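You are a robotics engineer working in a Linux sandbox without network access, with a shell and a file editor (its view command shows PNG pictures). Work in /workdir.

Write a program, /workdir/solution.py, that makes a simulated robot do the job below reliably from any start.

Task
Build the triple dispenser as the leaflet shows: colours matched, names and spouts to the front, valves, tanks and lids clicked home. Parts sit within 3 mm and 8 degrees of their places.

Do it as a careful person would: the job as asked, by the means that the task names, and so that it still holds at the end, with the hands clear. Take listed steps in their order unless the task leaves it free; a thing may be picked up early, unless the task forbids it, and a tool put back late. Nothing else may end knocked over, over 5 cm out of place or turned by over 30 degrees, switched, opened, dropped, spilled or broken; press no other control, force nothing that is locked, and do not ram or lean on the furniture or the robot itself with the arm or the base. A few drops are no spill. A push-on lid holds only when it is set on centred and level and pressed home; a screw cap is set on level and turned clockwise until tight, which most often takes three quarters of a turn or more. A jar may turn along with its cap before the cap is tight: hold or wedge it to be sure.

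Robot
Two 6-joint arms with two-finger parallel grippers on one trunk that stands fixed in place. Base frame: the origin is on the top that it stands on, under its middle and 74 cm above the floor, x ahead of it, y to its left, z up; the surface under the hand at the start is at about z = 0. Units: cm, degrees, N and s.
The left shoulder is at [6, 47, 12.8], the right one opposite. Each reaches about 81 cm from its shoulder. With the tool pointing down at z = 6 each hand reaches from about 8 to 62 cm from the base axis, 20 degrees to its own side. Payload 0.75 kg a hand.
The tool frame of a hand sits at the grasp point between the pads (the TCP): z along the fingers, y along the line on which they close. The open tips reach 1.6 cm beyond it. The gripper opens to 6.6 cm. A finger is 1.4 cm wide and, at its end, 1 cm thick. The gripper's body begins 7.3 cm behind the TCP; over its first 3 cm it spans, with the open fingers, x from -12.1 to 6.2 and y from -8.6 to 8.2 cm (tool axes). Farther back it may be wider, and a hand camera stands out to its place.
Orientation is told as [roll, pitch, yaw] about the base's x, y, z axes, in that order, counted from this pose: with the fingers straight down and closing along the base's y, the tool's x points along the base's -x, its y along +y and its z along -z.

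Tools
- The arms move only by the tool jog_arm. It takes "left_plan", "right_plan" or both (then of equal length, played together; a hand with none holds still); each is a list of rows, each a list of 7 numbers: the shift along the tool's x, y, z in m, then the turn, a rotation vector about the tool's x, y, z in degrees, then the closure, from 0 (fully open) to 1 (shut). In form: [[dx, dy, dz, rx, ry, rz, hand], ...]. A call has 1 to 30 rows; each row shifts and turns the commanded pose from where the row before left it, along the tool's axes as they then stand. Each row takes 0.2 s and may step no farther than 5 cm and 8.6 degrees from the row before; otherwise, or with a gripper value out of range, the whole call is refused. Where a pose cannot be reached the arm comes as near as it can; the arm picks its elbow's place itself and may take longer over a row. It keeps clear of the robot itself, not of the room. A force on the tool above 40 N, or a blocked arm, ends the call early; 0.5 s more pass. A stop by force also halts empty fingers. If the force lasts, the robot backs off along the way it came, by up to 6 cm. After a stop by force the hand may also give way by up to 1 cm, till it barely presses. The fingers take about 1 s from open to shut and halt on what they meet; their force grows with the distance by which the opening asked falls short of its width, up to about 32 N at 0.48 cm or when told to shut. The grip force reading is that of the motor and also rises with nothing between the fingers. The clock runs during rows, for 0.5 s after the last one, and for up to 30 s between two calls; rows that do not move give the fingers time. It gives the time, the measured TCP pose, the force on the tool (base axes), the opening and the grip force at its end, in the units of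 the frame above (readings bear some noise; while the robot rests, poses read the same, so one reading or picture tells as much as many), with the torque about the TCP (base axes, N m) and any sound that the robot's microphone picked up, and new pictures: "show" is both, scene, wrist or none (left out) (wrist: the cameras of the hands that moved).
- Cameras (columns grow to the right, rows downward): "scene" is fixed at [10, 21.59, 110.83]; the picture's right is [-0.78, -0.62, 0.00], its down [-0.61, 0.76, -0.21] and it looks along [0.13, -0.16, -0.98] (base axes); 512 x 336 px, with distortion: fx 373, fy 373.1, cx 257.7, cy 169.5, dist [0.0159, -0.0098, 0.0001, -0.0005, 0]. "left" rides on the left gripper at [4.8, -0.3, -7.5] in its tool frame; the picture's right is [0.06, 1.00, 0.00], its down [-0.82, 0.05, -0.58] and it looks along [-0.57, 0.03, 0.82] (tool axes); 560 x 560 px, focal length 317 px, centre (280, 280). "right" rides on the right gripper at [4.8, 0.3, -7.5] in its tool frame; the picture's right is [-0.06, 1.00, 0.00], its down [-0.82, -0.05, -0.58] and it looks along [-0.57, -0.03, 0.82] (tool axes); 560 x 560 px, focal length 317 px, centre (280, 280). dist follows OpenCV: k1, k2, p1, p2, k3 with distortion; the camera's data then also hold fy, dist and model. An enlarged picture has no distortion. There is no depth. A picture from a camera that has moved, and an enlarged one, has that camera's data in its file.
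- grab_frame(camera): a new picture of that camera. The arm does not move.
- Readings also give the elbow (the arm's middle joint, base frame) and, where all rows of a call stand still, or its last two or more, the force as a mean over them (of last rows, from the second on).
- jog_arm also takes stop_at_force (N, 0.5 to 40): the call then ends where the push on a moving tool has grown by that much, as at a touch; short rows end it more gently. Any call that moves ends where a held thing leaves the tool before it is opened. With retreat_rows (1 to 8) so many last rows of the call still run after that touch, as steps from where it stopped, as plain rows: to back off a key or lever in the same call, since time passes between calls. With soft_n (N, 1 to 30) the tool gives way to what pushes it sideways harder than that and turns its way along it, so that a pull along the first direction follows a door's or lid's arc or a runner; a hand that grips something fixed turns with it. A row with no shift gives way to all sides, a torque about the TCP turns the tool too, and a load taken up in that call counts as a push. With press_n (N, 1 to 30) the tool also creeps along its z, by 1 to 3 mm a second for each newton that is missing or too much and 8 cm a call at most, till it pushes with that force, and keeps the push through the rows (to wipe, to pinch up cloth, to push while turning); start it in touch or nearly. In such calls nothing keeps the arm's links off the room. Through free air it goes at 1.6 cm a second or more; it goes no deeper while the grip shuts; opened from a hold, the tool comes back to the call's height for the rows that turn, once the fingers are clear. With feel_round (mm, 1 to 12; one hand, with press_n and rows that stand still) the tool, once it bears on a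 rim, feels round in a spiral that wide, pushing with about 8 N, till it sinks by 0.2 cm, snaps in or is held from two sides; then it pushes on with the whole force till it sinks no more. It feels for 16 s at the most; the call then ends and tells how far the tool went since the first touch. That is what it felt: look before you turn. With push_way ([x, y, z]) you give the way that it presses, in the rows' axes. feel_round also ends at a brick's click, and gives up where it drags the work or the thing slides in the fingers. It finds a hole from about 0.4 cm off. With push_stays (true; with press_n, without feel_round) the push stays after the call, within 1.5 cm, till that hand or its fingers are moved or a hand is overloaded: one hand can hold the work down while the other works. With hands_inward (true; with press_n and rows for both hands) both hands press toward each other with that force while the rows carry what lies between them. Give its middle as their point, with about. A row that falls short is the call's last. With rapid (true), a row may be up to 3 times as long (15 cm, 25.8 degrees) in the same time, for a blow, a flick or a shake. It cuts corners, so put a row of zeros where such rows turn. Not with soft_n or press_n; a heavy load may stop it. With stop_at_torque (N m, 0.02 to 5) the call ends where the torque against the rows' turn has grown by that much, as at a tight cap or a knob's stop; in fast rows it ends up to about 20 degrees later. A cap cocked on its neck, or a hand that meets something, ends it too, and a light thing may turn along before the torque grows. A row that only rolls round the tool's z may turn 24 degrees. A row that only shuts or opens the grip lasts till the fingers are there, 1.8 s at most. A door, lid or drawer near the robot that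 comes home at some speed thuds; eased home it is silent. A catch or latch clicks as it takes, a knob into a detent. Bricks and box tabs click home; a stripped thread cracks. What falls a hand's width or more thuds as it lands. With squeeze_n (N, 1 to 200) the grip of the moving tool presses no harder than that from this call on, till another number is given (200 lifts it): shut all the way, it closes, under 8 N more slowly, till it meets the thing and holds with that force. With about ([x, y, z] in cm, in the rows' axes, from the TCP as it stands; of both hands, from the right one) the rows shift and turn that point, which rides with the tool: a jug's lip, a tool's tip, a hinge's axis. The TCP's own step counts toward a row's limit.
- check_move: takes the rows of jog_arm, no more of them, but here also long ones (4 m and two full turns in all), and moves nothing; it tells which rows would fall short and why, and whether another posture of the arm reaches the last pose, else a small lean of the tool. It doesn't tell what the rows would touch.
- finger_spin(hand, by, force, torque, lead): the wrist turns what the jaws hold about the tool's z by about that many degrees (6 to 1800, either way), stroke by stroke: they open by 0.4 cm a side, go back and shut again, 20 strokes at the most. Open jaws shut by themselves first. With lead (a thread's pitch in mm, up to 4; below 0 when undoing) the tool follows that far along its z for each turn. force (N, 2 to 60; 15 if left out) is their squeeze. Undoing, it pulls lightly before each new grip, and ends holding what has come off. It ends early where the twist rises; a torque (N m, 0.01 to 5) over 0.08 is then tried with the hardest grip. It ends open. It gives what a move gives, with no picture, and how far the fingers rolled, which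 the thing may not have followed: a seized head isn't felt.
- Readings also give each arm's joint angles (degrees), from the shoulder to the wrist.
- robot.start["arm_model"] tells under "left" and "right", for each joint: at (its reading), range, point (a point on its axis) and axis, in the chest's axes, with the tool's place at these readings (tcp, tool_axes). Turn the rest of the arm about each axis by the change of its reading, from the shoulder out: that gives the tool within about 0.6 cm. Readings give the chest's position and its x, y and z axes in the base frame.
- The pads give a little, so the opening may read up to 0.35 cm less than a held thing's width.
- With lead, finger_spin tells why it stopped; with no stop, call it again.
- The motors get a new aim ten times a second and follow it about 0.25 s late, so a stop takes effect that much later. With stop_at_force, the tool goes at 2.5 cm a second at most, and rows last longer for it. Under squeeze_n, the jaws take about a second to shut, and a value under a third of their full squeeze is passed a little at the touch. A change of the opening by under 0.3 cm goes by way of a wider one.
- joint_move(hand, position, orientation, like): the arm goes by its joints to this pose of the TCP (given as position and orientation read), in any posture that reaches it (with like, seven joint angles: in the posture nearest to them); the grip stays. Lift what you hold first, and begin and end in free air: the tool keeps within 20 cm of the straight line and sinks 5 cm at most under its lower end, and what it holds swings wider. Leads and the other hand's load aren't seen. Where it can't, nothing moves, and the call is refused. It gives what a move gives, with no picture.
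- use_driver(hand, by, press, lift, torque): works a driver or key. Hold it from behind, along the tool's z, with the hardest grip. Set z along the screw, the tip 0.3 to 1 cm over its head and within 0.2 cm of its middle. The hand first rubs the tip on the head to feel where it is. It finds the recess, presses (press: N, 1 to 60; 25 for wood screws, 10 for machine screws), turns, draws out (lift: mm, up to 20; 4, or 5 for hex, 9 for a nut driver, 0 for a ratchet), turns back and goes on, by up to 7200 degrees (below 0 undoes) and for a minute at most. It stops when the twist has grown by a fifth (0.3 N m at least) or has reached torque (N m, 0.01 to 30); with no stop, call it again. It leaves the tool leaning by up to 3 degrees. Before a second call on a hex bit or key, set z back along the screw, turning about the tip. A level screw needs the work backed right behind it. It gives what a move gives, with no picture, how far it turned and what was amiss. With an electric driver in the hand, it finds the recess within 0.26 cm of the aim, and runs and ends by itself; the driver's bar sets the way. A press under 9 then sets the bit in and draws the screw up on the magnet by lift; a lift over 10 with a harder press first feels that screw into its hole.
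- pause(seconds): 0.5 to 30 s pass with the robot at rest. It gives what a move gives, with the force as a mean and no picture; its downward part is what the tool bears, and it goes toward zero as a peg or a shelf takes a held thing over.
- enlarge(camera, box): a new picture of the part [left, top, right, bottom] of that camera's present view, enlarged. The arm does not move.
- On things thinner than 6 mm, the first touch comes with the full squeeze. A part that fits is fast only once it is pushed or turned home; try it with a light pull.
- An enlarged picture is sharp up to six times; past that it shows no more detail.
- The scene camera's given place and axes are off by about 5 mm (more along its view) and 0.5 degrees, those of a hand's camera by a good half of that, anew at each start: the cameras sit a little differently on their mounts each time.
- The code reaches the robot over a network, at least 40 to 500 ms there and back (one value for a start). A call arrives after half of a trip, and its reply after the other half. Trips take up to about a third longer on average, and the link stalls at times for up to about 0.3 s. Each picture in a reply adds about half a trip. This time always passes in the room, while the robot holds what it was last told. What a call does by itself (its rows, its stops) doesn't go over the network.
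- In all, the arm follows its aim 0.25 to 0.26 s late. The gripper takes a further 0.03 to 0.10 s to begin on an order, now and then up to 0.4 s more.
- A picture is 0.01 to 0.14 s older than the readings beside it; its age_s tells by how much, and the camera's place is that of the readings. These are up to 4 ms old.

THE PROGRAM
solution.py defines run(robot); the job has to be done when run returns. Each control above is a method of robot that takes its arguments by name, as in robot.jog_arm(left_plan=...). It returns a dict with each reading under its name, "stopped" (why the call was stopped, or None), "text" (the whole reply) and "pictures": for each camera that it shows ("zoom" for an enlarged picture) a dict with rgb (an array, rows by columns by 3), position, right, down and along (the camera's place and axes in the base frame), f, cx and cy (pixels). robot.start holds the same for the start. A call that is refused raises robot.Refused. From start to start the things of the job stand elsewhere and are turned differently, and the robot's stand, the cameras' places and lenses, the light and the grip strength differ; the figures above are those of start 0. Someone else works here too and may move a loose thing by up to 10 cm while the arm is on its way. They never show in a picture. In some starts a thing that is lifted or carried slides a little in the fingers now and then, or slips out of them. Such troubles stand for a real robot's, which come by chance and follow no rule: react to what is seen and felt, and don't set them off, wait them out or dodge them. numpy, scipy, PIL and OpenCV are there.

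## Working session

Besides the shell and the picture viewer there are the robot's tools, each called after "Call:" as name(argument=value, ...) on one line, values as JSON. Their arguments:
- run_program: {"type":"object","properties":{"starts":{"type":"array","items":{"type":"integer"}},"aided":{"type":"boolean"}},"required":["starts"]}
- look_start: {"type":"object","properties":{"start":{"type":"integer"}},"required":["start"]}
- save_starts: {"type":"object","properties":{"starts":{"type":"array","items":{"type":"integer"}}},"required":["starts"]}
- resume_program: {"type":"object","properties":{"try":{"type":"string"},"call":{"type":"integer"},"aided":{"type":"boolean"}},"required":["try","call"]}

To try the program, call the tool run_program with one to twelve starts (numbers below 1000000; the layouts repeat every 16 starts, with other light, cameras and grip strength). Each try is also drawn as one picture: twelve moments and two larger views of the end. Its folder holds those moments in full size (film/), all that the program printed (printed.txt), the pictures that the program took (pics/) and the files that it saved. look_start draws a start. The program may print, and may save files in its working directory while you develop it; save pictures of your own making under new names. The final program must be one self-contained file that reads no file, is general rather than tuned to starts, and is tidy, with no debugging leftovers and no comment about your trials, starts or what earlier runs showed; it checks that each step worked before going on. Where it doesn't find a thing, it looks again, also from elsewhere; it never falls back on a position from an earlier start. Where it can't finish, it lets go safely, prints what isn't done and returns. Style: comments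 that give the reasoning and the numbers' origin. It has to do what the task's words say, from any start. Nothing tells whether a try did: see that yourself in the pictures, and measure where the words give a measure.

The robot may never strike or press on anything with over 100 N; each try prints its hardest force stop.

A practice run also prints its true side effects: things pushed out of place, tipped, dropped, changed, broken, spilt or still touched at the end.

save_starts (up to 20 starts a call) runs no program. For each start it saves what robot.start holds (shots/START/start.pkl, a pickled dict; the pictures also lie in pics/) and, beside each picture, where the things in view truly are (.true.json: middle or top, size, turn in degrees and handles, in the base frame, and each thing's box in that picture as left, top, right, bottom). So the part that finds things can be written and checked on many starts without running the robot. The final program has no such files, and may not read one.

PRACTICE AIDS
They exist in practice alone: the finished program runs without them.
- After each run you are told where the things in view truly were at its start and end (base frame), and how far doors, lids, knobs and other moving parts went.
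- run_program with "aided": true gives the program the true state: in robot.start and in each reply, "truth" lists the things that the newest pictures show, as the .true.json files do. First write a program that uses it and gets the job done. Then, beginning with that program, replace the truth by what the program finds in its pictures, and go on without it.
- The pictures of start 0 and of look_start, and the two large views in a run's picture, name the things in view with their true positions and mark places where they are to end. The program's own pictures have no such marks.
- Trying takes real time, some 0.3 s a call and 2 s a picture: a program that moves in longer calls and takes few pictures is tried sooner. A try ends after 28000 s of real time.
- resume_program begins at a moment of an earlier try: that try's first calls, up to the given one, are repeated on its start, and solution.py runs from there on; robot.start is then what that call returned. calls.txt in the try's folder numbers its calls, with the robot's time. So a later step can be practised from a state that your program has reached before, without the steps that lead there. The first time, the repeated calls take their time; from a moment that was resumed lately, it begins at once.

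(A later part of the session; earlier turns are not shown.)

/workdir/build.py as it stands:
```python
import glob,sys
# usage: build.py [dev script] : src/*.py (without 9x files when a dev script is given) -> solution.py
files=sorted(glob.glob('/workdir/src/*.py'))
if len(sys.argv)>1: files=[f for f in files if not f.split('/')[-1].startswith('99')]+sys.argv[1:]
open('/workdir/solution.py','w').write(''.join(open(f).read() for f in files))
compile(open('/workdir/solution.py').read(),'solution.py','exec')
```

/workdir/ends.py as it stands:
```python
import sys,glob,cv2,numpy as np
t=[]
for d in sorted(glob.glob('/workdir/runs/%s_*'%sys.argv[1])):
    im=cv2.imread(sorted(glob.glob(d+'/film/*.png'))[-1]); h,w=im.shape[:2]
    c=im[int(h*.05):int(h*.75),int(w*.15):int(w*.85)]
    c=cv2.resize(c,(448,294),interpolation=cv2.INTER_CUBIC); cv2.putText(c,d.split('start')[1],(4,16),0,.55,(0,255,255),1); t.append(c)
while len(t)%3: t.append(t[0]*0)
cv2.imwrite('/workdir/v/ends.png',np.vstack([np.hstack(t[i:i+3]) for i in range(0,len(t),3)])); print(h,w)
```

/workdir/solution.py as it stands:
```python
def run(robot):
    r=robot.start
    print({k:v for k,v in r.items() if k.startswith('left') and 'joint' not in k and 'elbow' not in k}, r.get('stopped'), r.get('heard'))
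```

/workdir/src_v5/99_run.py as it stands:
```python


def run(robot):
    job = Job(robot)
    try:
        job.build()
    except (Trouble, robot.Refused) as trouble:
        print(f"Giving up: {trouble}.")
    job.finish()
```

```bash
cd /workdir && cp solution_v6.py solution.py && python3 build.py && diff solution.py solution_v6.py && echo same && wc -l solution.py src/*.py
```

```text
same
  2592 solution.py
    89 src/10_geom.py
   149 src/20_models.py
   247 src/30_vision.py
   379 src/40_arm.py
   289 src/50_eye.py
   200 src/55_fallen.py
   356 src/60_plan.py
   230 src/70_scene.py
   306 src/80_job.py
   337 src/90_build.py
    10 src/99_run.py
  5184 total
```

```bash
cd /workdir && python3 ends.py 054 && ls v/ends.png && cat src/80_job.py
```

```text
400 640
v/ends.png


# ---------------------------------------------------------------------------
# The hands' work: taking a part, setting it down, and fitting it.
# ---------------------------------------------------------------------------

# Where each kind of part ends: its x and z in the dispenser's axes; the heights over
# that at which it meets the rim or the stub that guides it, below which it counts
# as in (with 0.4 for the arm's own error) and at which it is let go; whether it
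# clicks home, and whether it needs an enlarged picture. The parts high on a column
# are let go early: 2 N sideways up there would lever the valve out of its catch.
Seat = collections.namedtuple("Seat", "x z entry inside release clicks fine")
SEATS = {"plate": Seat(SLOT_X, FLOOR, SLOT_RIM, 0.5, 0.08, False, True),
         "valve": Seat(0, DECK, SOCKET_RIM, 0.35, 0.15, True, True),
         "seal": Seat(0, DECK + 3.6, 1.6, 0.8, 0.12, False, True),
         "tank": Seat(0, DECK + 3.6, 0.75, 0.5, 0.25, True, False),
         "strainer": Seat(0, DECK + 9.8, 1.8, 1.65, 1.4, False, False),
         "lid": Seat(0, DECK + 10.8, 2.0, 1.6, 1.2, True, False)}
# How far apart the finger tips are to press on a part: on its rim, or shut on its middle.
TIPS_APART = {"seal": 1.7, "tank": 3.8, "strainer": 3.8, "lid": 0.0}
SOFT_GRIP = 6      # N; with that, fingers that close off the middle cannot lever a column far
APPROACH = 3.3     # the careful descent begins this far above the entry
# Play and chamfer catch a part that is up to 0.17 cm off. After two misses, the aim goes round the place by this much.
DETOURS = ((0, 0), (0, 0), (0.14, 0), (-0.14, 0), (0, 0.14), (0, -0.14))


class Hands(Bench):
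    def seat(self, kind, column):
        return shift(SEATS[kind].x, self.columns[column], SEATS[kind].z)

    def measure(self, eye, part, doubt):
        """Fits a loose part again in the eye's picture. If it rests on the table, this also tells the hand's height."""
        if part.resting:
            part.pose[2, 3] -= part.lowest(part.pose)
        carry = adjoint(inv(part.pose) @ shift(*part.middle()))
        height, lean = (0.05, 0.3 + part.fallen) if part.resting else (0.3, 8 * doubt)
        expect, own = eye.expectation(part.pose, False), carry @ spread(doubt, doubt, height, lean, lean, 8 * doubt) @ carry.T
        solids = whole_solids(part.kind, part.colour) if part.fallen else part.solids
        fit = eye.fit(solids, expect, own, eye.scene(self.things(but=part)) + eye.fingers())
        if fit.support < (0.45 if part.fallen else 0.55) or fit.hits < 15:
            # A fallen part stays known, so that the next try is from another side.
            part.suspect = part.fallen
            if not part.fallen:
                self.forget(part)
            raise Trouble(f"the {part} is not where it was")
        self.calibration.update(expect, fit, own + MODEL_ERROR * 4)
        part.shift_to(eye.arm.camera() @ fit.pose)

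    def pick(self, part, move):
        side, hold, opening = move.side, HOLDS[part.kind], gape(part, move.grasp)
        arm, eye = self.arms[side], self.eyes[side]
        arm.closure = 1 - opening / 6.6
        high = lifted(part.pose @ move.grasp, max(CRUISE + 0.5 - hold.height, HOVER + 2), side)
        self.travel(side, shift(z=HOVER) @ part.pose @ move.grasp if high is None else forward(high, side))
        # Someone may have moved the part, or put another beside it.
        eye.look()
        self.notice(eye)
        self.measure(eye, part, 0.7)
        goal = part.pose @ move.grasp
        if station_cost(self.room(but=part), side, goal, opening) + self.guard(side, goal) == np.inf:
            raise Trouble(f"there is no room for the hand at the {part}")
        arm.line(shift(z=HOVER) @ part.pose @ move.grasp)
        eye.look()
        self.measure(eye, part, 0.25)
        goal, point = part.pose @ move.grasp, pinch(part.kind)[:3, 3]
        arm.approach(goal, point, 0.6)
        arm.lower(goal, point, 0.05, 0.6, 0.6)
        if arm.height(goal, point) > 0.45:
            raise Trouble(f"the fingers met something over the {part}")
        arm.grip(0)
        if abs(arm.opening - width(part, move.grasp)) > 0.5 + 0.3 * part.fallen:
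            part.suspect = part.fallen
            raise Trouble(f"the fingers did not close on the {part}")
        self.forget(part)
        # The pads centre and align the part; along them it stays as it stood.
        miss = untwist(inv(arm.pose() @ pinch(part.kind)) @ goal @ pinch(part.kind)) * (1, 0, 1, 0, 1, 0)
        part.pose = pinch(part.kind) @ twist(miss) @ inv(move.grasp @ pinch(part.kind))
        self.held, part.cov = part, np.zeros((6, 6))
        arm.rise(HOVER)
        eye.look()
        if not self.measure_held(eye, doubt=4):
            raise Trouble(f"the {part} has slipped")

    def shove(self, part, move):
        """Pushes a part clear with the shut fingers, slowly, as it may roll."""
        arm, eye, tip = self.arms[move.side], self.eyes[move.side], np.array([0, 0, TIP])
        way = (move.goal - part.pose)[:3, 3]
        part.relays += 1
        part.failures[move.side, move.tilt] += 1
        arm.closure = 1.0
        self.travel(move.side, shift(z=HOVER) @ part.pose @ move.grasp)
        eye.look()
        self.measure(eye, part, 0.5)
        start, part.suspect = part.pose @ move.grasp, True
        arm.approach(start, tip, 0.9)
        arm.lower(start, tip, 0.05, 0.45, 0.6)
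        start = arm.pose()
        arm.follow([arm.joints_for(shift(*share * way) @ start) for share in np.linspace(0.05, 1.1, 20)])
        part.pose = shift(*way) @ part.pose
        arm.rise(HOVER)

    def measure_held(self, eye, view=None, doubt=1):
        """Fits the part in the hand, starting from where it last was. If it is not there, it has
        slid along the pads or pivoted on them, and is sought. Gives whether it is still held well."""
        part, view, mount = self.held, view or eye.view, eye.arm.mount()
        if part.fallen:
            # It is only set down again, by touch.
            return eye.arm.opening > 0.3
        others = eye.scene(self.things()) + eye.fingers()
        carry = adjoint(inv(part.pose) @ pinch(part.kind))

        def attempt(slip, doubt):
            cov = part.cov + carry @ spread(*np.multiply((0.04, 0.012, 0.035, 0.13, 0.4, 0.17), doubt)) @ carry.T
            pose = pinch(part.kind) @ twist(slip) @ inv(pinch(part.kind)) @ part.pose
            return Fit(view, part.solids, inv(mount) @ pose, cov, others, reaches=(12, 8, 5, 3, 3))

        fit = attempt(np.zeros(6), doubt)
        if fit.support < 0.6:
            slips = itertools.product((-0.6, 0, 0.6), (0,), (0, 0.6), (0,), (-14, -7, 0, 7, 14), (0,))
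            sought = max((attempt(np.array(slip), 6) for slip in slips), key=lambda fit: fit.hits * fit.support)
            fit = sought if sought.support > 0.7 and sought.hits > fit.hits else fit
        if abs(eye.arm.opening - width(part, inv(part.pose))) > 0.5 or (fit.support < 0.22 and fit.seen > 25):
            # It may hang by its very top, and is reckoned to until it has been set down.
            tool = eye.arm.pose()
            hang = apply(tool, (0, 0, TIP))[2] + 0.3 - apply(tool @ part.pose, part.corners)[:, 2].max()
            part.pose, part.suspect = inv(tool) @ shift(z=min(hang, 0)) @ tool @ part.pose, True
            return False
        part.pose, part.cov = mount @ fit.pose, fit.cov
        return True

    def sight(self, eye, enlarged=False):
        """Measures the dispenser and the held part in one picture, so that the camera's own errors cancel."""
        view = eye.zoom(apply(eye.arm.pose(), self.held.pose[:3, 3]), 4.2) if enlarged else eye.look()
        self.calibrate(eye, 40, view)
        if not self.measure_held(eye, view):
            raise Trouble(f"the {self.held} has slipped")

    def let_go(self, side, pose, among):
        """Opens the hand and lifts it. The part is then at this pose, and one of that list."""
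        arm, part = self.arms[side], self.held
        opening = gape(part, inv(part.pose))
        self.held, part.pose = None, pose
        among.append(part)
        self.believe()
        arm.grip(opening)
        arm.rise(HOVER)

    def set_down(self, side, place):
        """Stands the held part on the table. It goes on down till the part bears, however that may have slid."""
        arm, part = self.arms[side], self.held
        self.travel(side, shift(z=APPROACH) @ place @ inv(part.pose))
        self.eyes[side].look()
        self.measure_held(self.eyes[side])
        goal, foot = place @ inv(part.pose), part.middle() if part.fallen else part.pose[:3, 3]
        if arm.height(goal, foot) < APPROACH - 1.2:
            arm.line(shift(z=APPROACH) @ goal)
        arm.approach(goal, foot, 0.9)
        arm.lower(goal, foot, -0.5 - apply(goal, (0, 0, TIP))[2], 0.35, 0.3)
        if arm.height(goal, foot) > 0.7:
            raise Trouble(f"something stands where the {part} was to be set down")
        pose, part.suspect = arm.pose() @ part.pose, part.suspect or part.fallen
        self.let_go(side, pose if part.fallen else shift(*pose[:2, 3]) @ turn(z=heading(pose)), self.sightings)

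    def insert(self, side, column, place):
        """Brings the held part to its place, given in the dispenser's axes."""
        arm, eye, part = self.arms[side], self.eyes[side], self.held
        seat, snapped = SEATS[part.kind], self.ear.listen()

        def aim(detour=(0, 0)):
            """The tool's pose that seats the part, and the part's foot on the tool."""
            tool = self.calibration.base() @ place @ inv(part.pose)
            return shift(*apply(turn(z=heading(tool)), (*detour, 0))) @ tool, part.pose[:3, 3]

        def height():
            return arm.height(*aim())

        def start_over():
            arm.line(shift(z=seat.entry + APPROACH + 1.3 - height()) @ arm.pose())
            arm.line(shift(z=seat.entry + APPROACH) @ aim()[0])

        def descend(detour):
            """Gives whether the part has gone in. One that misses stands at its entry."""
            arm.approach(*aim(detour), seat.entry + 1)
            self.sight(eye, seat.fine)
            error = arm.error(*aim(detour))
            if norm(error[:2]) > 0.4 or norm(error[3:]) > 3 or height() < seat.entry + 0.3:
                return False
            # Once the part is guided, steering would only lean on the column.
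            free = arm.lower(*aim(detour), seat.entry - 0.1, 0.37, 0.6) and arm.lower(*aim(), seat.release, 0.4)
            stuck = height()
            # On a chamfer it takes about 10 N to slide the part, and the wrist with it, into line.
            if not free and stuck > seat.release + 0.2 and arm.press(aim()[1], lambda: height() < stuck - 0.15, 12):
                arm.lower(*aim(), seat.release, 0.4)
            return height() < seat.inside or snapped()

        self.travel(side, shift(z=seat.entry + APPROACH) @ aim()[0])
        self.ear.column = column
        for detour in DETOURS:
            self.sight(eye)
            if posture_cost(inverse(aim()[0], side)) == np.inf:
                raise Trouble(f"the {part} has turned too far in the fingers")
            error = arm.error(*aim())
            if norm(error[:2]) > 0.45 or norm(error[3:]) > 2:
                start_over()
                self.sight(eye)
            if descend(detour):
                if part.kind == "valve":
                    arm.press(aim()[1], snapped, 14)
                part.column = column
                return self.let_go(side, self.seat(part.kind, column), self.fitted)
            start_over()
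        raise Trouble(f"the {part} does not go in")

    def reach_over(self, part, options, opening, height):
        """Brings a hand this high over a fitted part and looks. `options` lists, for each
        tilt, poses of the tool in the part's axes; gives the arm, the tilt and the pose chosen."""
        pose, room, best = self.calibration.base() @ part.pose, self.room(), (np.inf, None, None, None)
        for tilt, side in itertools.product(options, SHOULDERS):
            extra = abs(tilt) / 12 + 3 * (side in self.parked) + 1.5 * part.failures[side, tilt]
            cost, option = best_station(room, side, shift(z=0.6) @ pose, options[tilt], opening, best[0] - extra)
            if cost + extra < best[0]:
                best = cost + extra, side, tilt, option
        _, side, tilt, option = best
        if not side:
            raise Trouble(f"no hand reaches the {part}")
        part.failures[side, tilt] += 1      # until it has been pressed
        self.arms[side].closure = 1 - opening / 6.6
        self.travel(side, shift(z=height) @ pose @ option)
        self.ear.column = part.column
        self.eyes[side].look()
        self.calibrate(self.eyes[side], 40)
        return self.arms[side], tilt, option

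    def press_top(self, part, forces):
        """Presses on a part with the finger tips. Unlike a grip, they do
        not hold it off the middle as its catch draws it home."""
        top, snapped = part.corners[:, 2].max(), self.ear.listen()

        def edge(tilt):
            return np.array([-0.7 * np.sign(tilt), 0, TIP])

        options = {tilt: [shift(z=top) @ turn(z=yaw) @ turn(y=tilt) @ DOWN @ shift(*-edge(tilt)) for yaw in range(0, 360, 20)]
                   for tilt in TILTS}
        arm, tilt, option = self.reach_over(part, options, TIPS_APART[part.kind], APPROACH + 0.3)
        goal = self.calibration.base() @ part.pose @ option
        arm.approach(goal, edge(tilt), 1.6)
        arm.tap(goal, edge(tilt), snapped, forces)
        arm.rise(HOVER - 1)

    def seated(self, eye, part):
        """Looks whether a part that does not click lies in its place. Gives how far it is
        off, in shares of 3 mm and 5 degrees, or infinity if it is not there at all."""
        eye.look()
        self.calibrate(eye, 40)
        others = eye.scene(self.loose + self.dispenser([other for other in self.fitted if other is not part])) + eye.fingers()
        pose = inv(eye.arm.camera()) @ self.calibration.base() @ part.pose
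        fit = Fit(eye.view, part.solids, pose, spread(0.1, 0.1, 0.4, 4, 4, 2), others, reaches=(14, 8, 5, 3, 3))
        if fit.seen > 15 and fit.support < 0.55:
            return np.inf
        if part.kind == "plate" and eye.view.coverage(part.solids[0], pose, others) < 0.6:
            # The rim alone has much the same outline, but an empty slot is dark.
            return np.inf
        # What the picture leaves in doubt is not held against the part.
        off = np.abs(fit.change)
        return ((off - np.sqrt(np.diag(fit.cov))) / (0.3, 0.3, 0.3, 5, 5, 5)).max()

    def press_below(self, part):
        """Takes hold of a valve or a tank in the column and pushes it down. The hand leans in from
        the front, clear of the lid. It holds a valve 1.3 cm before its middle, clear of the tank,
        and a tank at its very foot, where it has the least leverage on the valve."""
        point, place = pinch(part.kind)[:3, 3], (-1.3, 0, 2.2) if part.kind == "valve" else (0, 0, 1.0)
        options = {tilt: [shift(*place) @ turn(y=tilt) @ DOWN @ shift(*-point)] for tilt in range(-32, -72, -8)}
        top = self.topmost(part.column)
        clear = max(apply(top.pose, top.corners)[:, 2].max() - part.pose[2, 3] + 2.7 - place[2], APPROACH)
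        arm, _, option = self.reach_over(part, options, 6.6, clear)
        snapped = self.ear.listen()

        def goal():
            return self.calibration.base() @ part.pose @ option

        arm.line(shift(z=APPROACH) @ goal())
        self.eyes[arm.side].look()
        self.calibrate(self.eyes[arm.side], 40)
        arm.approach(goal(), point, 0.9)
        arm.lower(goal(), point, 0.1, 0.4, 0.6)
        arm.grip(0, SOFT_GRIP)
        held = abs(arm.opening - width(part, option)) < 0.5
        if held:
            arm.press(point, snapped, 6)
        arm.grip(6.6)
        arm.rise(clear)
        if not held:
            raise Trouble(f"the fingers did not close on the {part}")

    def topmost(self, column):
        """The part last put on a column."""
        return [part for part in self.fitted if part.column == column][-1]

    def press_home(self, part):
        """A catch takes when its part is pushed directly or through one that lies loose on it, but not
        through one that is fast. It needs 3 to 4 N, and the less it gets, the less the column is levered."""
        top = self.topmost(part.column)
        if part.kind == "valve" or (top is not part and SEATS[top.kind].clicks):
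            self.press_below(part)
        else:
            self.press_top(top, (2.5, 4, 5.5, 7.5, 10, 13))
```

View /workdir/v/ends.png

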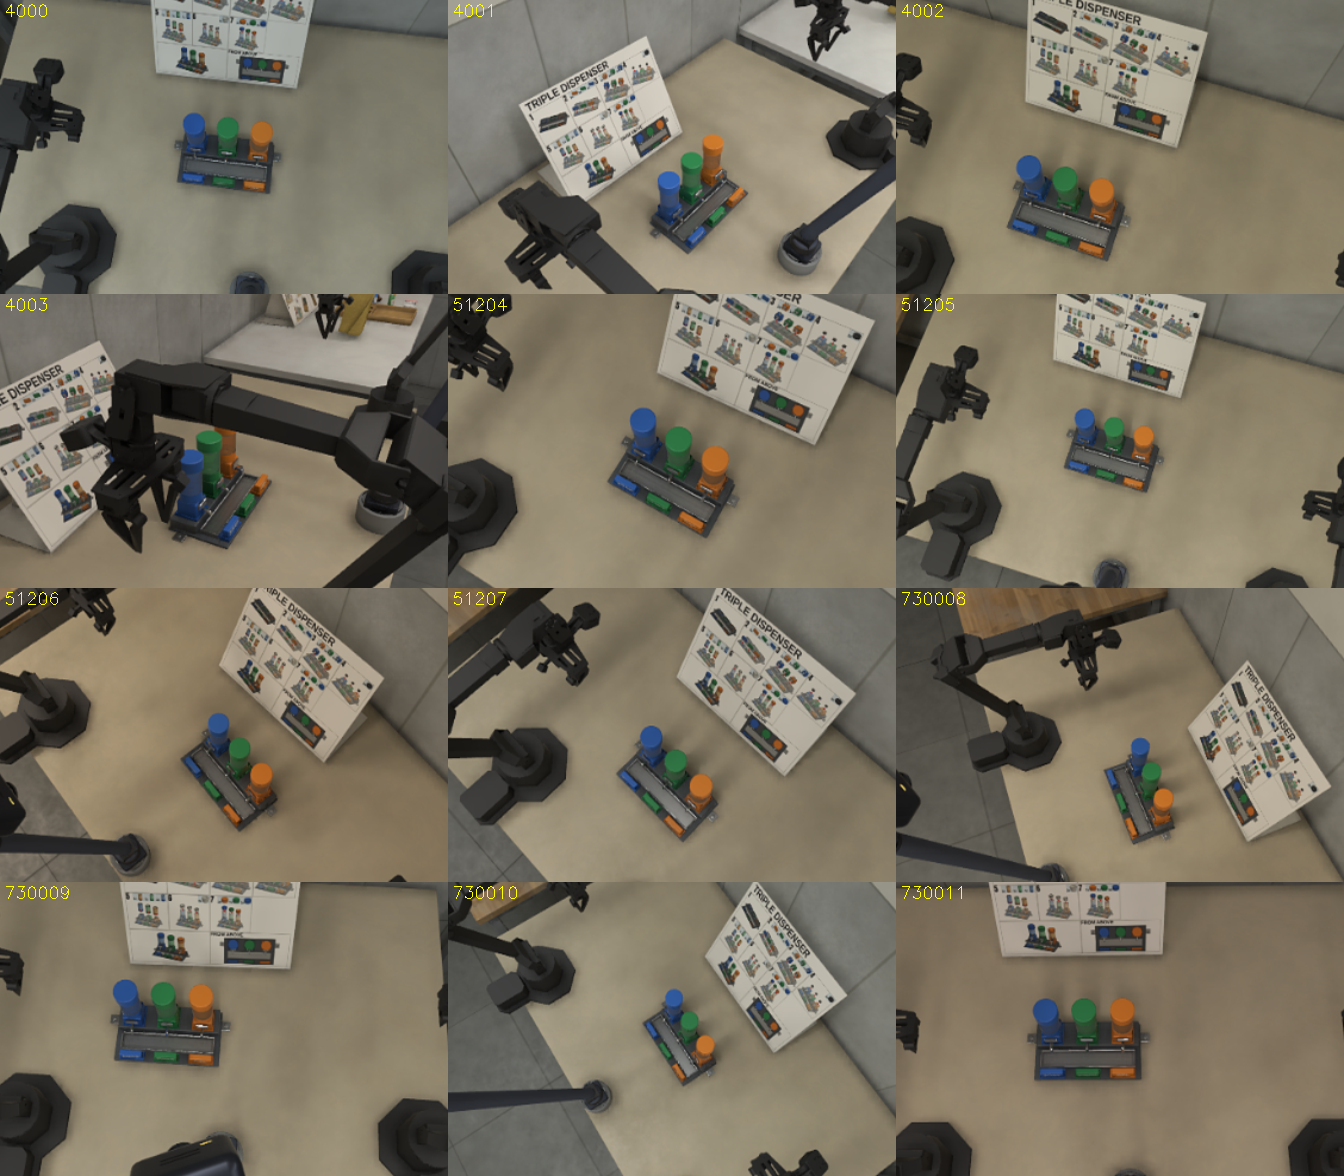

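```bash
cd /workdir && cat src/90_build.py src/99_run.py
```

```text
# ---------------------------------------------------------------------------
# The job.
# ---------------------------------------------------------------------------

class Job(Hands):
    def __init__(self, robot):
        super().__init__(robot)
        self.last_kind = STEPS[0]   # of the part last handled
        self.last_place = None      # where it came from, or fell
        self.examined = []          # the (colour, place) of each patch examined in vain since then
        self.doubts = {}            # parts whose catches may not hold, ranked from the likeliest
        self.unheard = 0            # catches that proved fast without a sound
        self.refits = collections.Counter()     # of each (kind, column)
        self.askew = []             # fitted parts that still do not look right after that

    def look_round(self):
        self.find_leaflet(self.find_dispenser())
        for side in SHOULDERS:
            self.calibrate_arm(side)
            for eye in self.survey(side):
                self.notice(eye)

    def open_columns(self, kind):
        return [column for column in self.columns
                if not any(part.kind == kind and part.column == column for part in self.fitted)]

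    def candidates(self, kind, column):
        """The loose parts that may go to this place."""
        parts = [part for part in self.loose if part.kind == kind and part.colour == PLAIN.get(kind, column) and not part.suspect]
        return parts[:len(self.open_columns(kind)) if kind in PLAIN else 1]

    def search(self, kind):
        """Looks for missing parts: at faint sightings, round where one was last, and then over the whole
        table. Once something has fallen, or all that is in vain, stray patches of their colour are examined too."""
        def missing(least):
            columns = self.open_columns(kind)
            sure = {part for column in columns for part in self.candidates(kind, column) if part.evidence > least}
            colours = [PLAIN.get(kind, column) for column in columns]
            return {colour for colour in colours if colours.count(colour) > sum(part.colour == colour for part in sure)}

        def views():
            for part in [part for part in self.loose if part.kind == kind and part.evidence <= FAINT]:
                yield self.look_at(part.middle(), 21, SHOULDERS)
            for yaws in ((-30, 0, 30), (150, 180, 210), (60, 90, 120), (240, 270, 300)) * (self.last_place is not None):
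                yield self.look_at(self.last_place, 30, SHOULDERS, yaws)
            for side in sorted(SHOULDERS, key=lambda side: side in self.parked):
                yield from self.survey(side)

        def follow_up(strays):
            for part in [part for part in self.loose if part.suspect and part.kind == kind]:
                if part in self.loose:
                    self.examine(part, part.middle())
            for colour, point in strays:
                fresh = not any(other == colour and norm(point - place) < 3 for other, place in self.examined)
                if fresh and colour in missing(0) and not self.examine(Thing(kind, colour, np.eye(4)), point):
                    self.examined.append((colour, point))

        eyes = filter(None, views())
        follow_up([])
        while missing(FAINT) and (eye := next(eyes, None)):
            self.notice(eye)
            known = self.fixed() + [part for part in self.loose if not part.suspect]
            follow_up([(colour, point) for colour in missing(0) if self.upset
                       for point in eye.strays(Thing(kind, colour, np.eye(4)), known)[:2]])
        self.upset |= bool(missing(0))

    def find_front(self, part):
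        """A plate's name shows only from the side, a valve's spout also from above."""
        tried = []

        def dislike(camera):
            way = camera[:3, 3] - part.middle()
            way /= norm(way)
            shallow = 20 * max(0, 0.55 - abs(way @ part.pose[:3, 0])) if part.kind == "plate" else 0
            return shallow + 5 * any(angle_between(way, other) < 20 for other in tried)

        while not part.front_known:
            eye = len(tried) < 4 and self.look_at(part.middle(), 21, SHOULDERS, tilts=LEANS, dislike=dislike)
            if not eye:
                raise Trouble(f"the front of the {part} is not to be seen")
            tried.append(eye.arm.camera()[:3, 3] - part.middle())
            self.notice(eye)
            if not part.front_known:
                self.measure(eye, part, 0.7)
                eye.read_front(part, self.things(but=part))

    def choose(self, kind):
        """The part and column to do next, with the direct move and a rough cost of going by the table instead."""
        columns, options = self.open_columns(kind), {}
        for column in columns:
            goal = self.calibration.base() @ self.seat(kind, column)
            for part in self.candidates(kind, column):
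                self.find_front(part)
                room = self.room(but=part)
                move = best_move(room, part, part.pose, goal)
                relay = np.inf
                if move.cost > RELAY and (part.relays < 2 or not move.side):
                    relay = RELAY + sum(best_move(room, part, pose, pose).cost for pose in (part.pose, goal)) / 2
                options[part, column] = min(move.cost, relay + 1, 99), move, relay
        if not options:
            raise Trouble(f"no {kind} is to be seen")
        parts = list(dict.fromkeys(part for part, _ in options))
        pairs = min(([pair for pair in zip(parts, order) if pair in options] for order in itertools.permutations(columns)),
                    key=lambda pairs: sum(options[pair][0] - 1000 for pair in pairs))
        # Keeping to one hand saves parking it.
        pair = min(pairs, key=lambda pair: options[pair][0] + 3 * (options[pair][1].side in self.parked))
        return *pair, *options[pair][1:]

    def carry(self, part, move, column=None):
        """Makes a move: into a column, or else to a place on the table."""
        self.last_kind, self.last_place = part.kind, part.middle()
        place = inv(self.calibration.base()) @ move.goal
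        try:
            self.pick(part, move)
            if column:
                self.insert(move.side, column, self.seat(part.kind, column) @ turn(z=heading(place)))
            else:
                part.relays += 1
                self.set_down(move.side, move.goal)
        except Trouble:
            part.failures[move.side, move.tilt] += part in self.loose or part is self.held
            dropped = self.recover(move.side)
            if not (dropped and column and norm((self.last_place - move.goal[:3, 3])[:2]) < 1.5):
                raise
            # It fell right over its place, and may well have dropped in; that is looked at next.
            part.pose, part.column = self.seat(part.kind, column), column
            self.fitted.append(part)

    def recover(self, side):
        """Frees a hand after a trouble: a part that it still holds is stood on the table. Gives whether one was dropped."""
        arm, part = self.arms[side], self.held
        if part:
            arm.rest()
            if arm.opening > 0.3:
                self.put_aside(side)
                return False
            self.last_place, self.held = apply(arm.pose(), part.middle()) * (1, 1, 0), None
            self.upset, self.examined = True, []
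        arm.grip(6.6 if not part else gape(part, inv(part.pose)))
        if arm.pose()[2, 3] < CRUISE:
            arm.rise(HOVER + 2)
        return bool(part)

    def put_aside(self, side):
        """Stands the held part on a free spot near where it came from. If that
        fails three times, it is lowered until it bears on whatever is below."""
        arm, part, room = self.arms[side], self.held, self.room()
        attitude = frame(rotation=(arm.pose() @ part.pose)[:3, :3]) if part.fallen else np.eye(4)
        centre = shift(*self.last_place[:2], -part.lowest(attitude))
        spots = (centre @ turn(z=bearing) @ shift(x=distance) @ turn(z=yaw) @ attitude for distance in range(0, 25, 4)
                 for bearing in range(0, 360, 45 if distance else 360) for yaw in range(0, 360, 45))
        tried = []
        for spot in spots:
            tool = spot @ inv(part.pose)
            if (len(tried) < 3 and all(norm(spot[:2, 3] - other) > 3 for other in tried)
                    and room.distance(apply(spot, part.corners)) > 0.8
                    and station_cost(room, side, tool, gape(part, inv(part.pose)), 4) + self.guard(side, tool) < 4):
                tried.append(spot[:2, 3])
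                try:
                    return self.set_down(side, spot)
                except Trouble as trouble:
                    print(f"Trying another spot: {trouble}.")
        foot = part.pose[:3, 3]
        arm.lower(shift(z=-apply(arm.pose(), foot)[2]) @ arm.pose(), foot, -0.5, 1.2)
        part.suspect = True
        self.let_go(side, arm.pose() @ part.pose, self.sightings)

    def advance(self, kind):
        """Makes one move towards having all three parts of a kind in place."""
        for wanted in dict.fromkeys((self.last_kind, kind)):
            self.search(wanted)
        for part in self.loose:
            if part.fallen and not part.suspect:
                return self.stand_up(part)
        part, column, move, relay_cost = self.choose(kind)
        if relay_cost < move.cost:
            room = self.room(but=part)
            relay = best_relay(room, room, part, self.calibration.base() @ self.seat(kind, column))
            if relay.cost < move.cost:
                return self.carry(part, relay)
        if not move.side:
            return self.make_room(part)
        snapped = self.ear.listen()
        self.carry(part, move, column)
        if not (SEATS[kind].clicks and snapped()):
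            self.settle(part)
        self.secure()

    def stand_up(self, part):
        """Makes one move towards having a fallen part stand on the table again."""
        if part.relays > 9:
            raise Trouble(f"the {part} does not stay upright")
        if (move := best_tumble(self.room(but=part), part)).side:
            self.carry(part, move)
        else:
            self.make_room(part)

    def goal_for(self, part):
        """Roughly where a part is to go; one that fits any column stands for the middle one."""
        column = min(self.columns, key=lambda column: abs(self.columns[column])) if part.kind in PLAIN else part.colour
        return self.calibration.base() @ self.seat(part.kind, column)

    def make_room(self, part):
        """Makes room for a hand at a part: pushes the part clear if
        it lies against something, or else stands a neighbour elsewhere."""
        def distance(other):
            return norm((other.middle() - part.middle())[:2]) - other.corners[:, 2].max() / 2

        self.last_kind, self.last_place = part.kind, part.middle()
        hemmed_in = part.fallen or not best_move(Room(self.fixed(), self.guard), part, part.pose, part.pose).side
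        if hemmed_in and part.relays < 9 and (move := best_shove(self.room(but=part), part)).side:
            try:
                return self.shove(part, move)
            finally:
                self.recover(move.side)
        keep_free = Thing("space", None, shift(*part.middle()[:2]), [Solid(lathe((6, 0), (6, 0.6), n=12))])
        for other in sorted(self.loose, key=distance):
            if other is not part and other.relays < 3 and other.standing() and distance(other) < 10:
                move = best_relay(self.room(but=other), self.room(but=other, more=[keep_free]), other, self.goal_for(other))
                if move.side:
                    return self.carry(other, move)
        # Perhaps it was seen amiss; it will be looked for afresh.
        self.forget(part)
        raise Trouble(f"no hand can bring the {part} to its place")

    def inspect(self, part):
        """How far a fitted part is off its place. A picture tells little along its own rays: a plate on an end of its rim
        looks right from above. So for a plate, after a fall, and to find fault, two views from different sides must agree."""
        eye = self.eyes[min(SHOULDERS, key=lambda side: side in self.parked)]
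        place, offs = apply(self.calibration.base(), part.middle()), [self.seated(eye, part)]
        for aside in (0.35, -0.35) if offs[0] > 1 or part.kind == "plate" or self.upset else ():
            if len(offs) < 2 or min(offs) <= 1 < max(offs):
                way = -0.55, aside * MIRROR[eye.arm.side], 0.75
                eye = self.look_at(place, 20, [eye.arm.side], tilts=LEANS,
                                   dislike=lambda camera: angle_between(camera[:3, 3] - place, way) / 8) or eye
                offs.append(self.seated(eye, part))
        return sorted(offs)[:2][-1]

    def settle(self, part):
        """Sees to a part that has not clicked. If it has not quite dropped home, it gets
        a tap. If it is gone or stays askew, it is to be sought and fitted anew."""
        snapped, off = self.ear.listen(), self.inspect(part)
        if 1 < off < 3 and part.kind in TIPS_APART:
            self.press_top(part, (4,))
            off = self.inspect(part)
        if off <= 1:
            if SEATS[part.kind].clicks and not snapped():
                self.doubts[part] = 0
            return
        self.refits[part.kind, part.column] += 1
        if off < np.inf and self.refits[part.kind, part.column] > 2:
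            return self.askew.append(part)
        self.fitted.remove(part)
        part.pose, part.column, part.suspect = self.calibration.base() @ part.pose, None, True
        self.upset, self.last_place, self.examined = True, part.middle(), []
        self.sightings.append(part)
        self.believe()
        raise Trouble(f"the {part} does not sit in its place")

    def clicks_owed(self):
        """How many of the catches that ought to hold by now are not known to."""
        sounds = self.ear.sounds
        return sum(SEATS[part.kind].clicks for part in self.fitted) + sounds.count("pop") - sounds.count("snap") - self.unheard

    def secure(self):
        """Presses parts home until no click is owed. A pop does not tell which catch let go. A valve's does so
        most easily, as it has the whole column for a lever; a second pop is most likely the tank's above it."""
        for _ in range(12):
            popped, self.ear.popped = self.ear.popped, []
            for part in self.fitted if popped else ():
                ranks = {"valve": 1, "tank": 3, "lid": 4} if part.column in popped else {"valve": 2 if len(popped) == 1 else 5}
                if part.kind in ranks:
                    self.doubts[part] = min(ranks[part.kind], self.doubts.get(part, np.inf))
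            if self.clicks_owed() <= 0 or not self.doubts:
                # What stays silent under a full push was fast already; the microphone may miss a click.
                self.doubts, self.unheard = {}, self.unheard + self.clicks_owed()
                return
            part = min(self.doubts, key=self.doubts.get)
            try:
                self.press_home(part)
                part.failures.clear()
                del self.doubts[part]
            except Trouble as trouble:
                print(f"Going on: {trouble}.")
                self.doubts[part] += 1.5
                for side in set(SHOULDERS) - self.parked:
                    self.recover(side)

    def clear_the_way(self):
        """Strainers and lids close to the base are harder to reach once the tanks stand; those are moved first."""
        towers = self.dispenser([Thing(kind, column, self.seat(kind, column))
                                 for kind in ("tank", "lid") for column in self.columns], base=False)
        for part in [part for part in self.loose if part.kind in ("strainer", "lid") and part.standing()]:
            room, later = self.room(but=part), self.room(but=part, more=towers)
            if best_move(later, part, part.pose, part.pose).cost > best_move(room, part, part.pose, part.pose).cost + RELAY:
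                # The goal is taken high, clear of the towers, which only stand for what is to come.
                move = best_relay(room, later, part, shift(z=4) @ self.goal_for(part))
                if move.side:
                    self.carry(part, move)

    def persist(self, action, done, tries):
        """Repeats an action until it is done, or has met with so many troubles."""
        while not done():
            try:
                action()
            except Trouble as trouble:
                tries -= 1
                if not tries or self.held:
                    raise
                print(f"Trying again: {trouble}.")

    def build(self):
        self.look_round()
        for kind in STEPS:
            if kind == "tank":
                try:
                    self.clear_the_way()
                except Trouble as trouble:
                    print(f"Going on: {trouble}.")
            self.persist(lambda: self.advance(kind), lambda: not self.open_columns(kind), 8)
        self.secure()

    def finish(self):
        """Lets go, takes both hands away and tells what is not done."""
        for side in set(SHOULDERS) - self.parked:
            try:
                self.recover(side)
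                self.park(side)
            except Exception as trouble:
                print(f"The {side} hand stays where it is: {trouble}.")
        undone = [f"{column} {kind}" for kind in STEPS for column in self.open_columns(kind)]
        undone += [f"{part.column} {part.kind} (askew)" for part in self.askew]
        if self.clicks_owed() > 0:
            undone.append(f"{self.clicks_owed()} of the catches")
        print("Not done: " + ", ".join(undone) + "." if undone or not self.columns else "The dispenser is built.")


def run(robot):
    job = Job(robot)
    try:
        job.build()
    except Exception as trouble:
        # Whatever has gone wrong, the hands still have to let go safely.
        print(f"Giving up: {trouble}.")
    job.finish()
```

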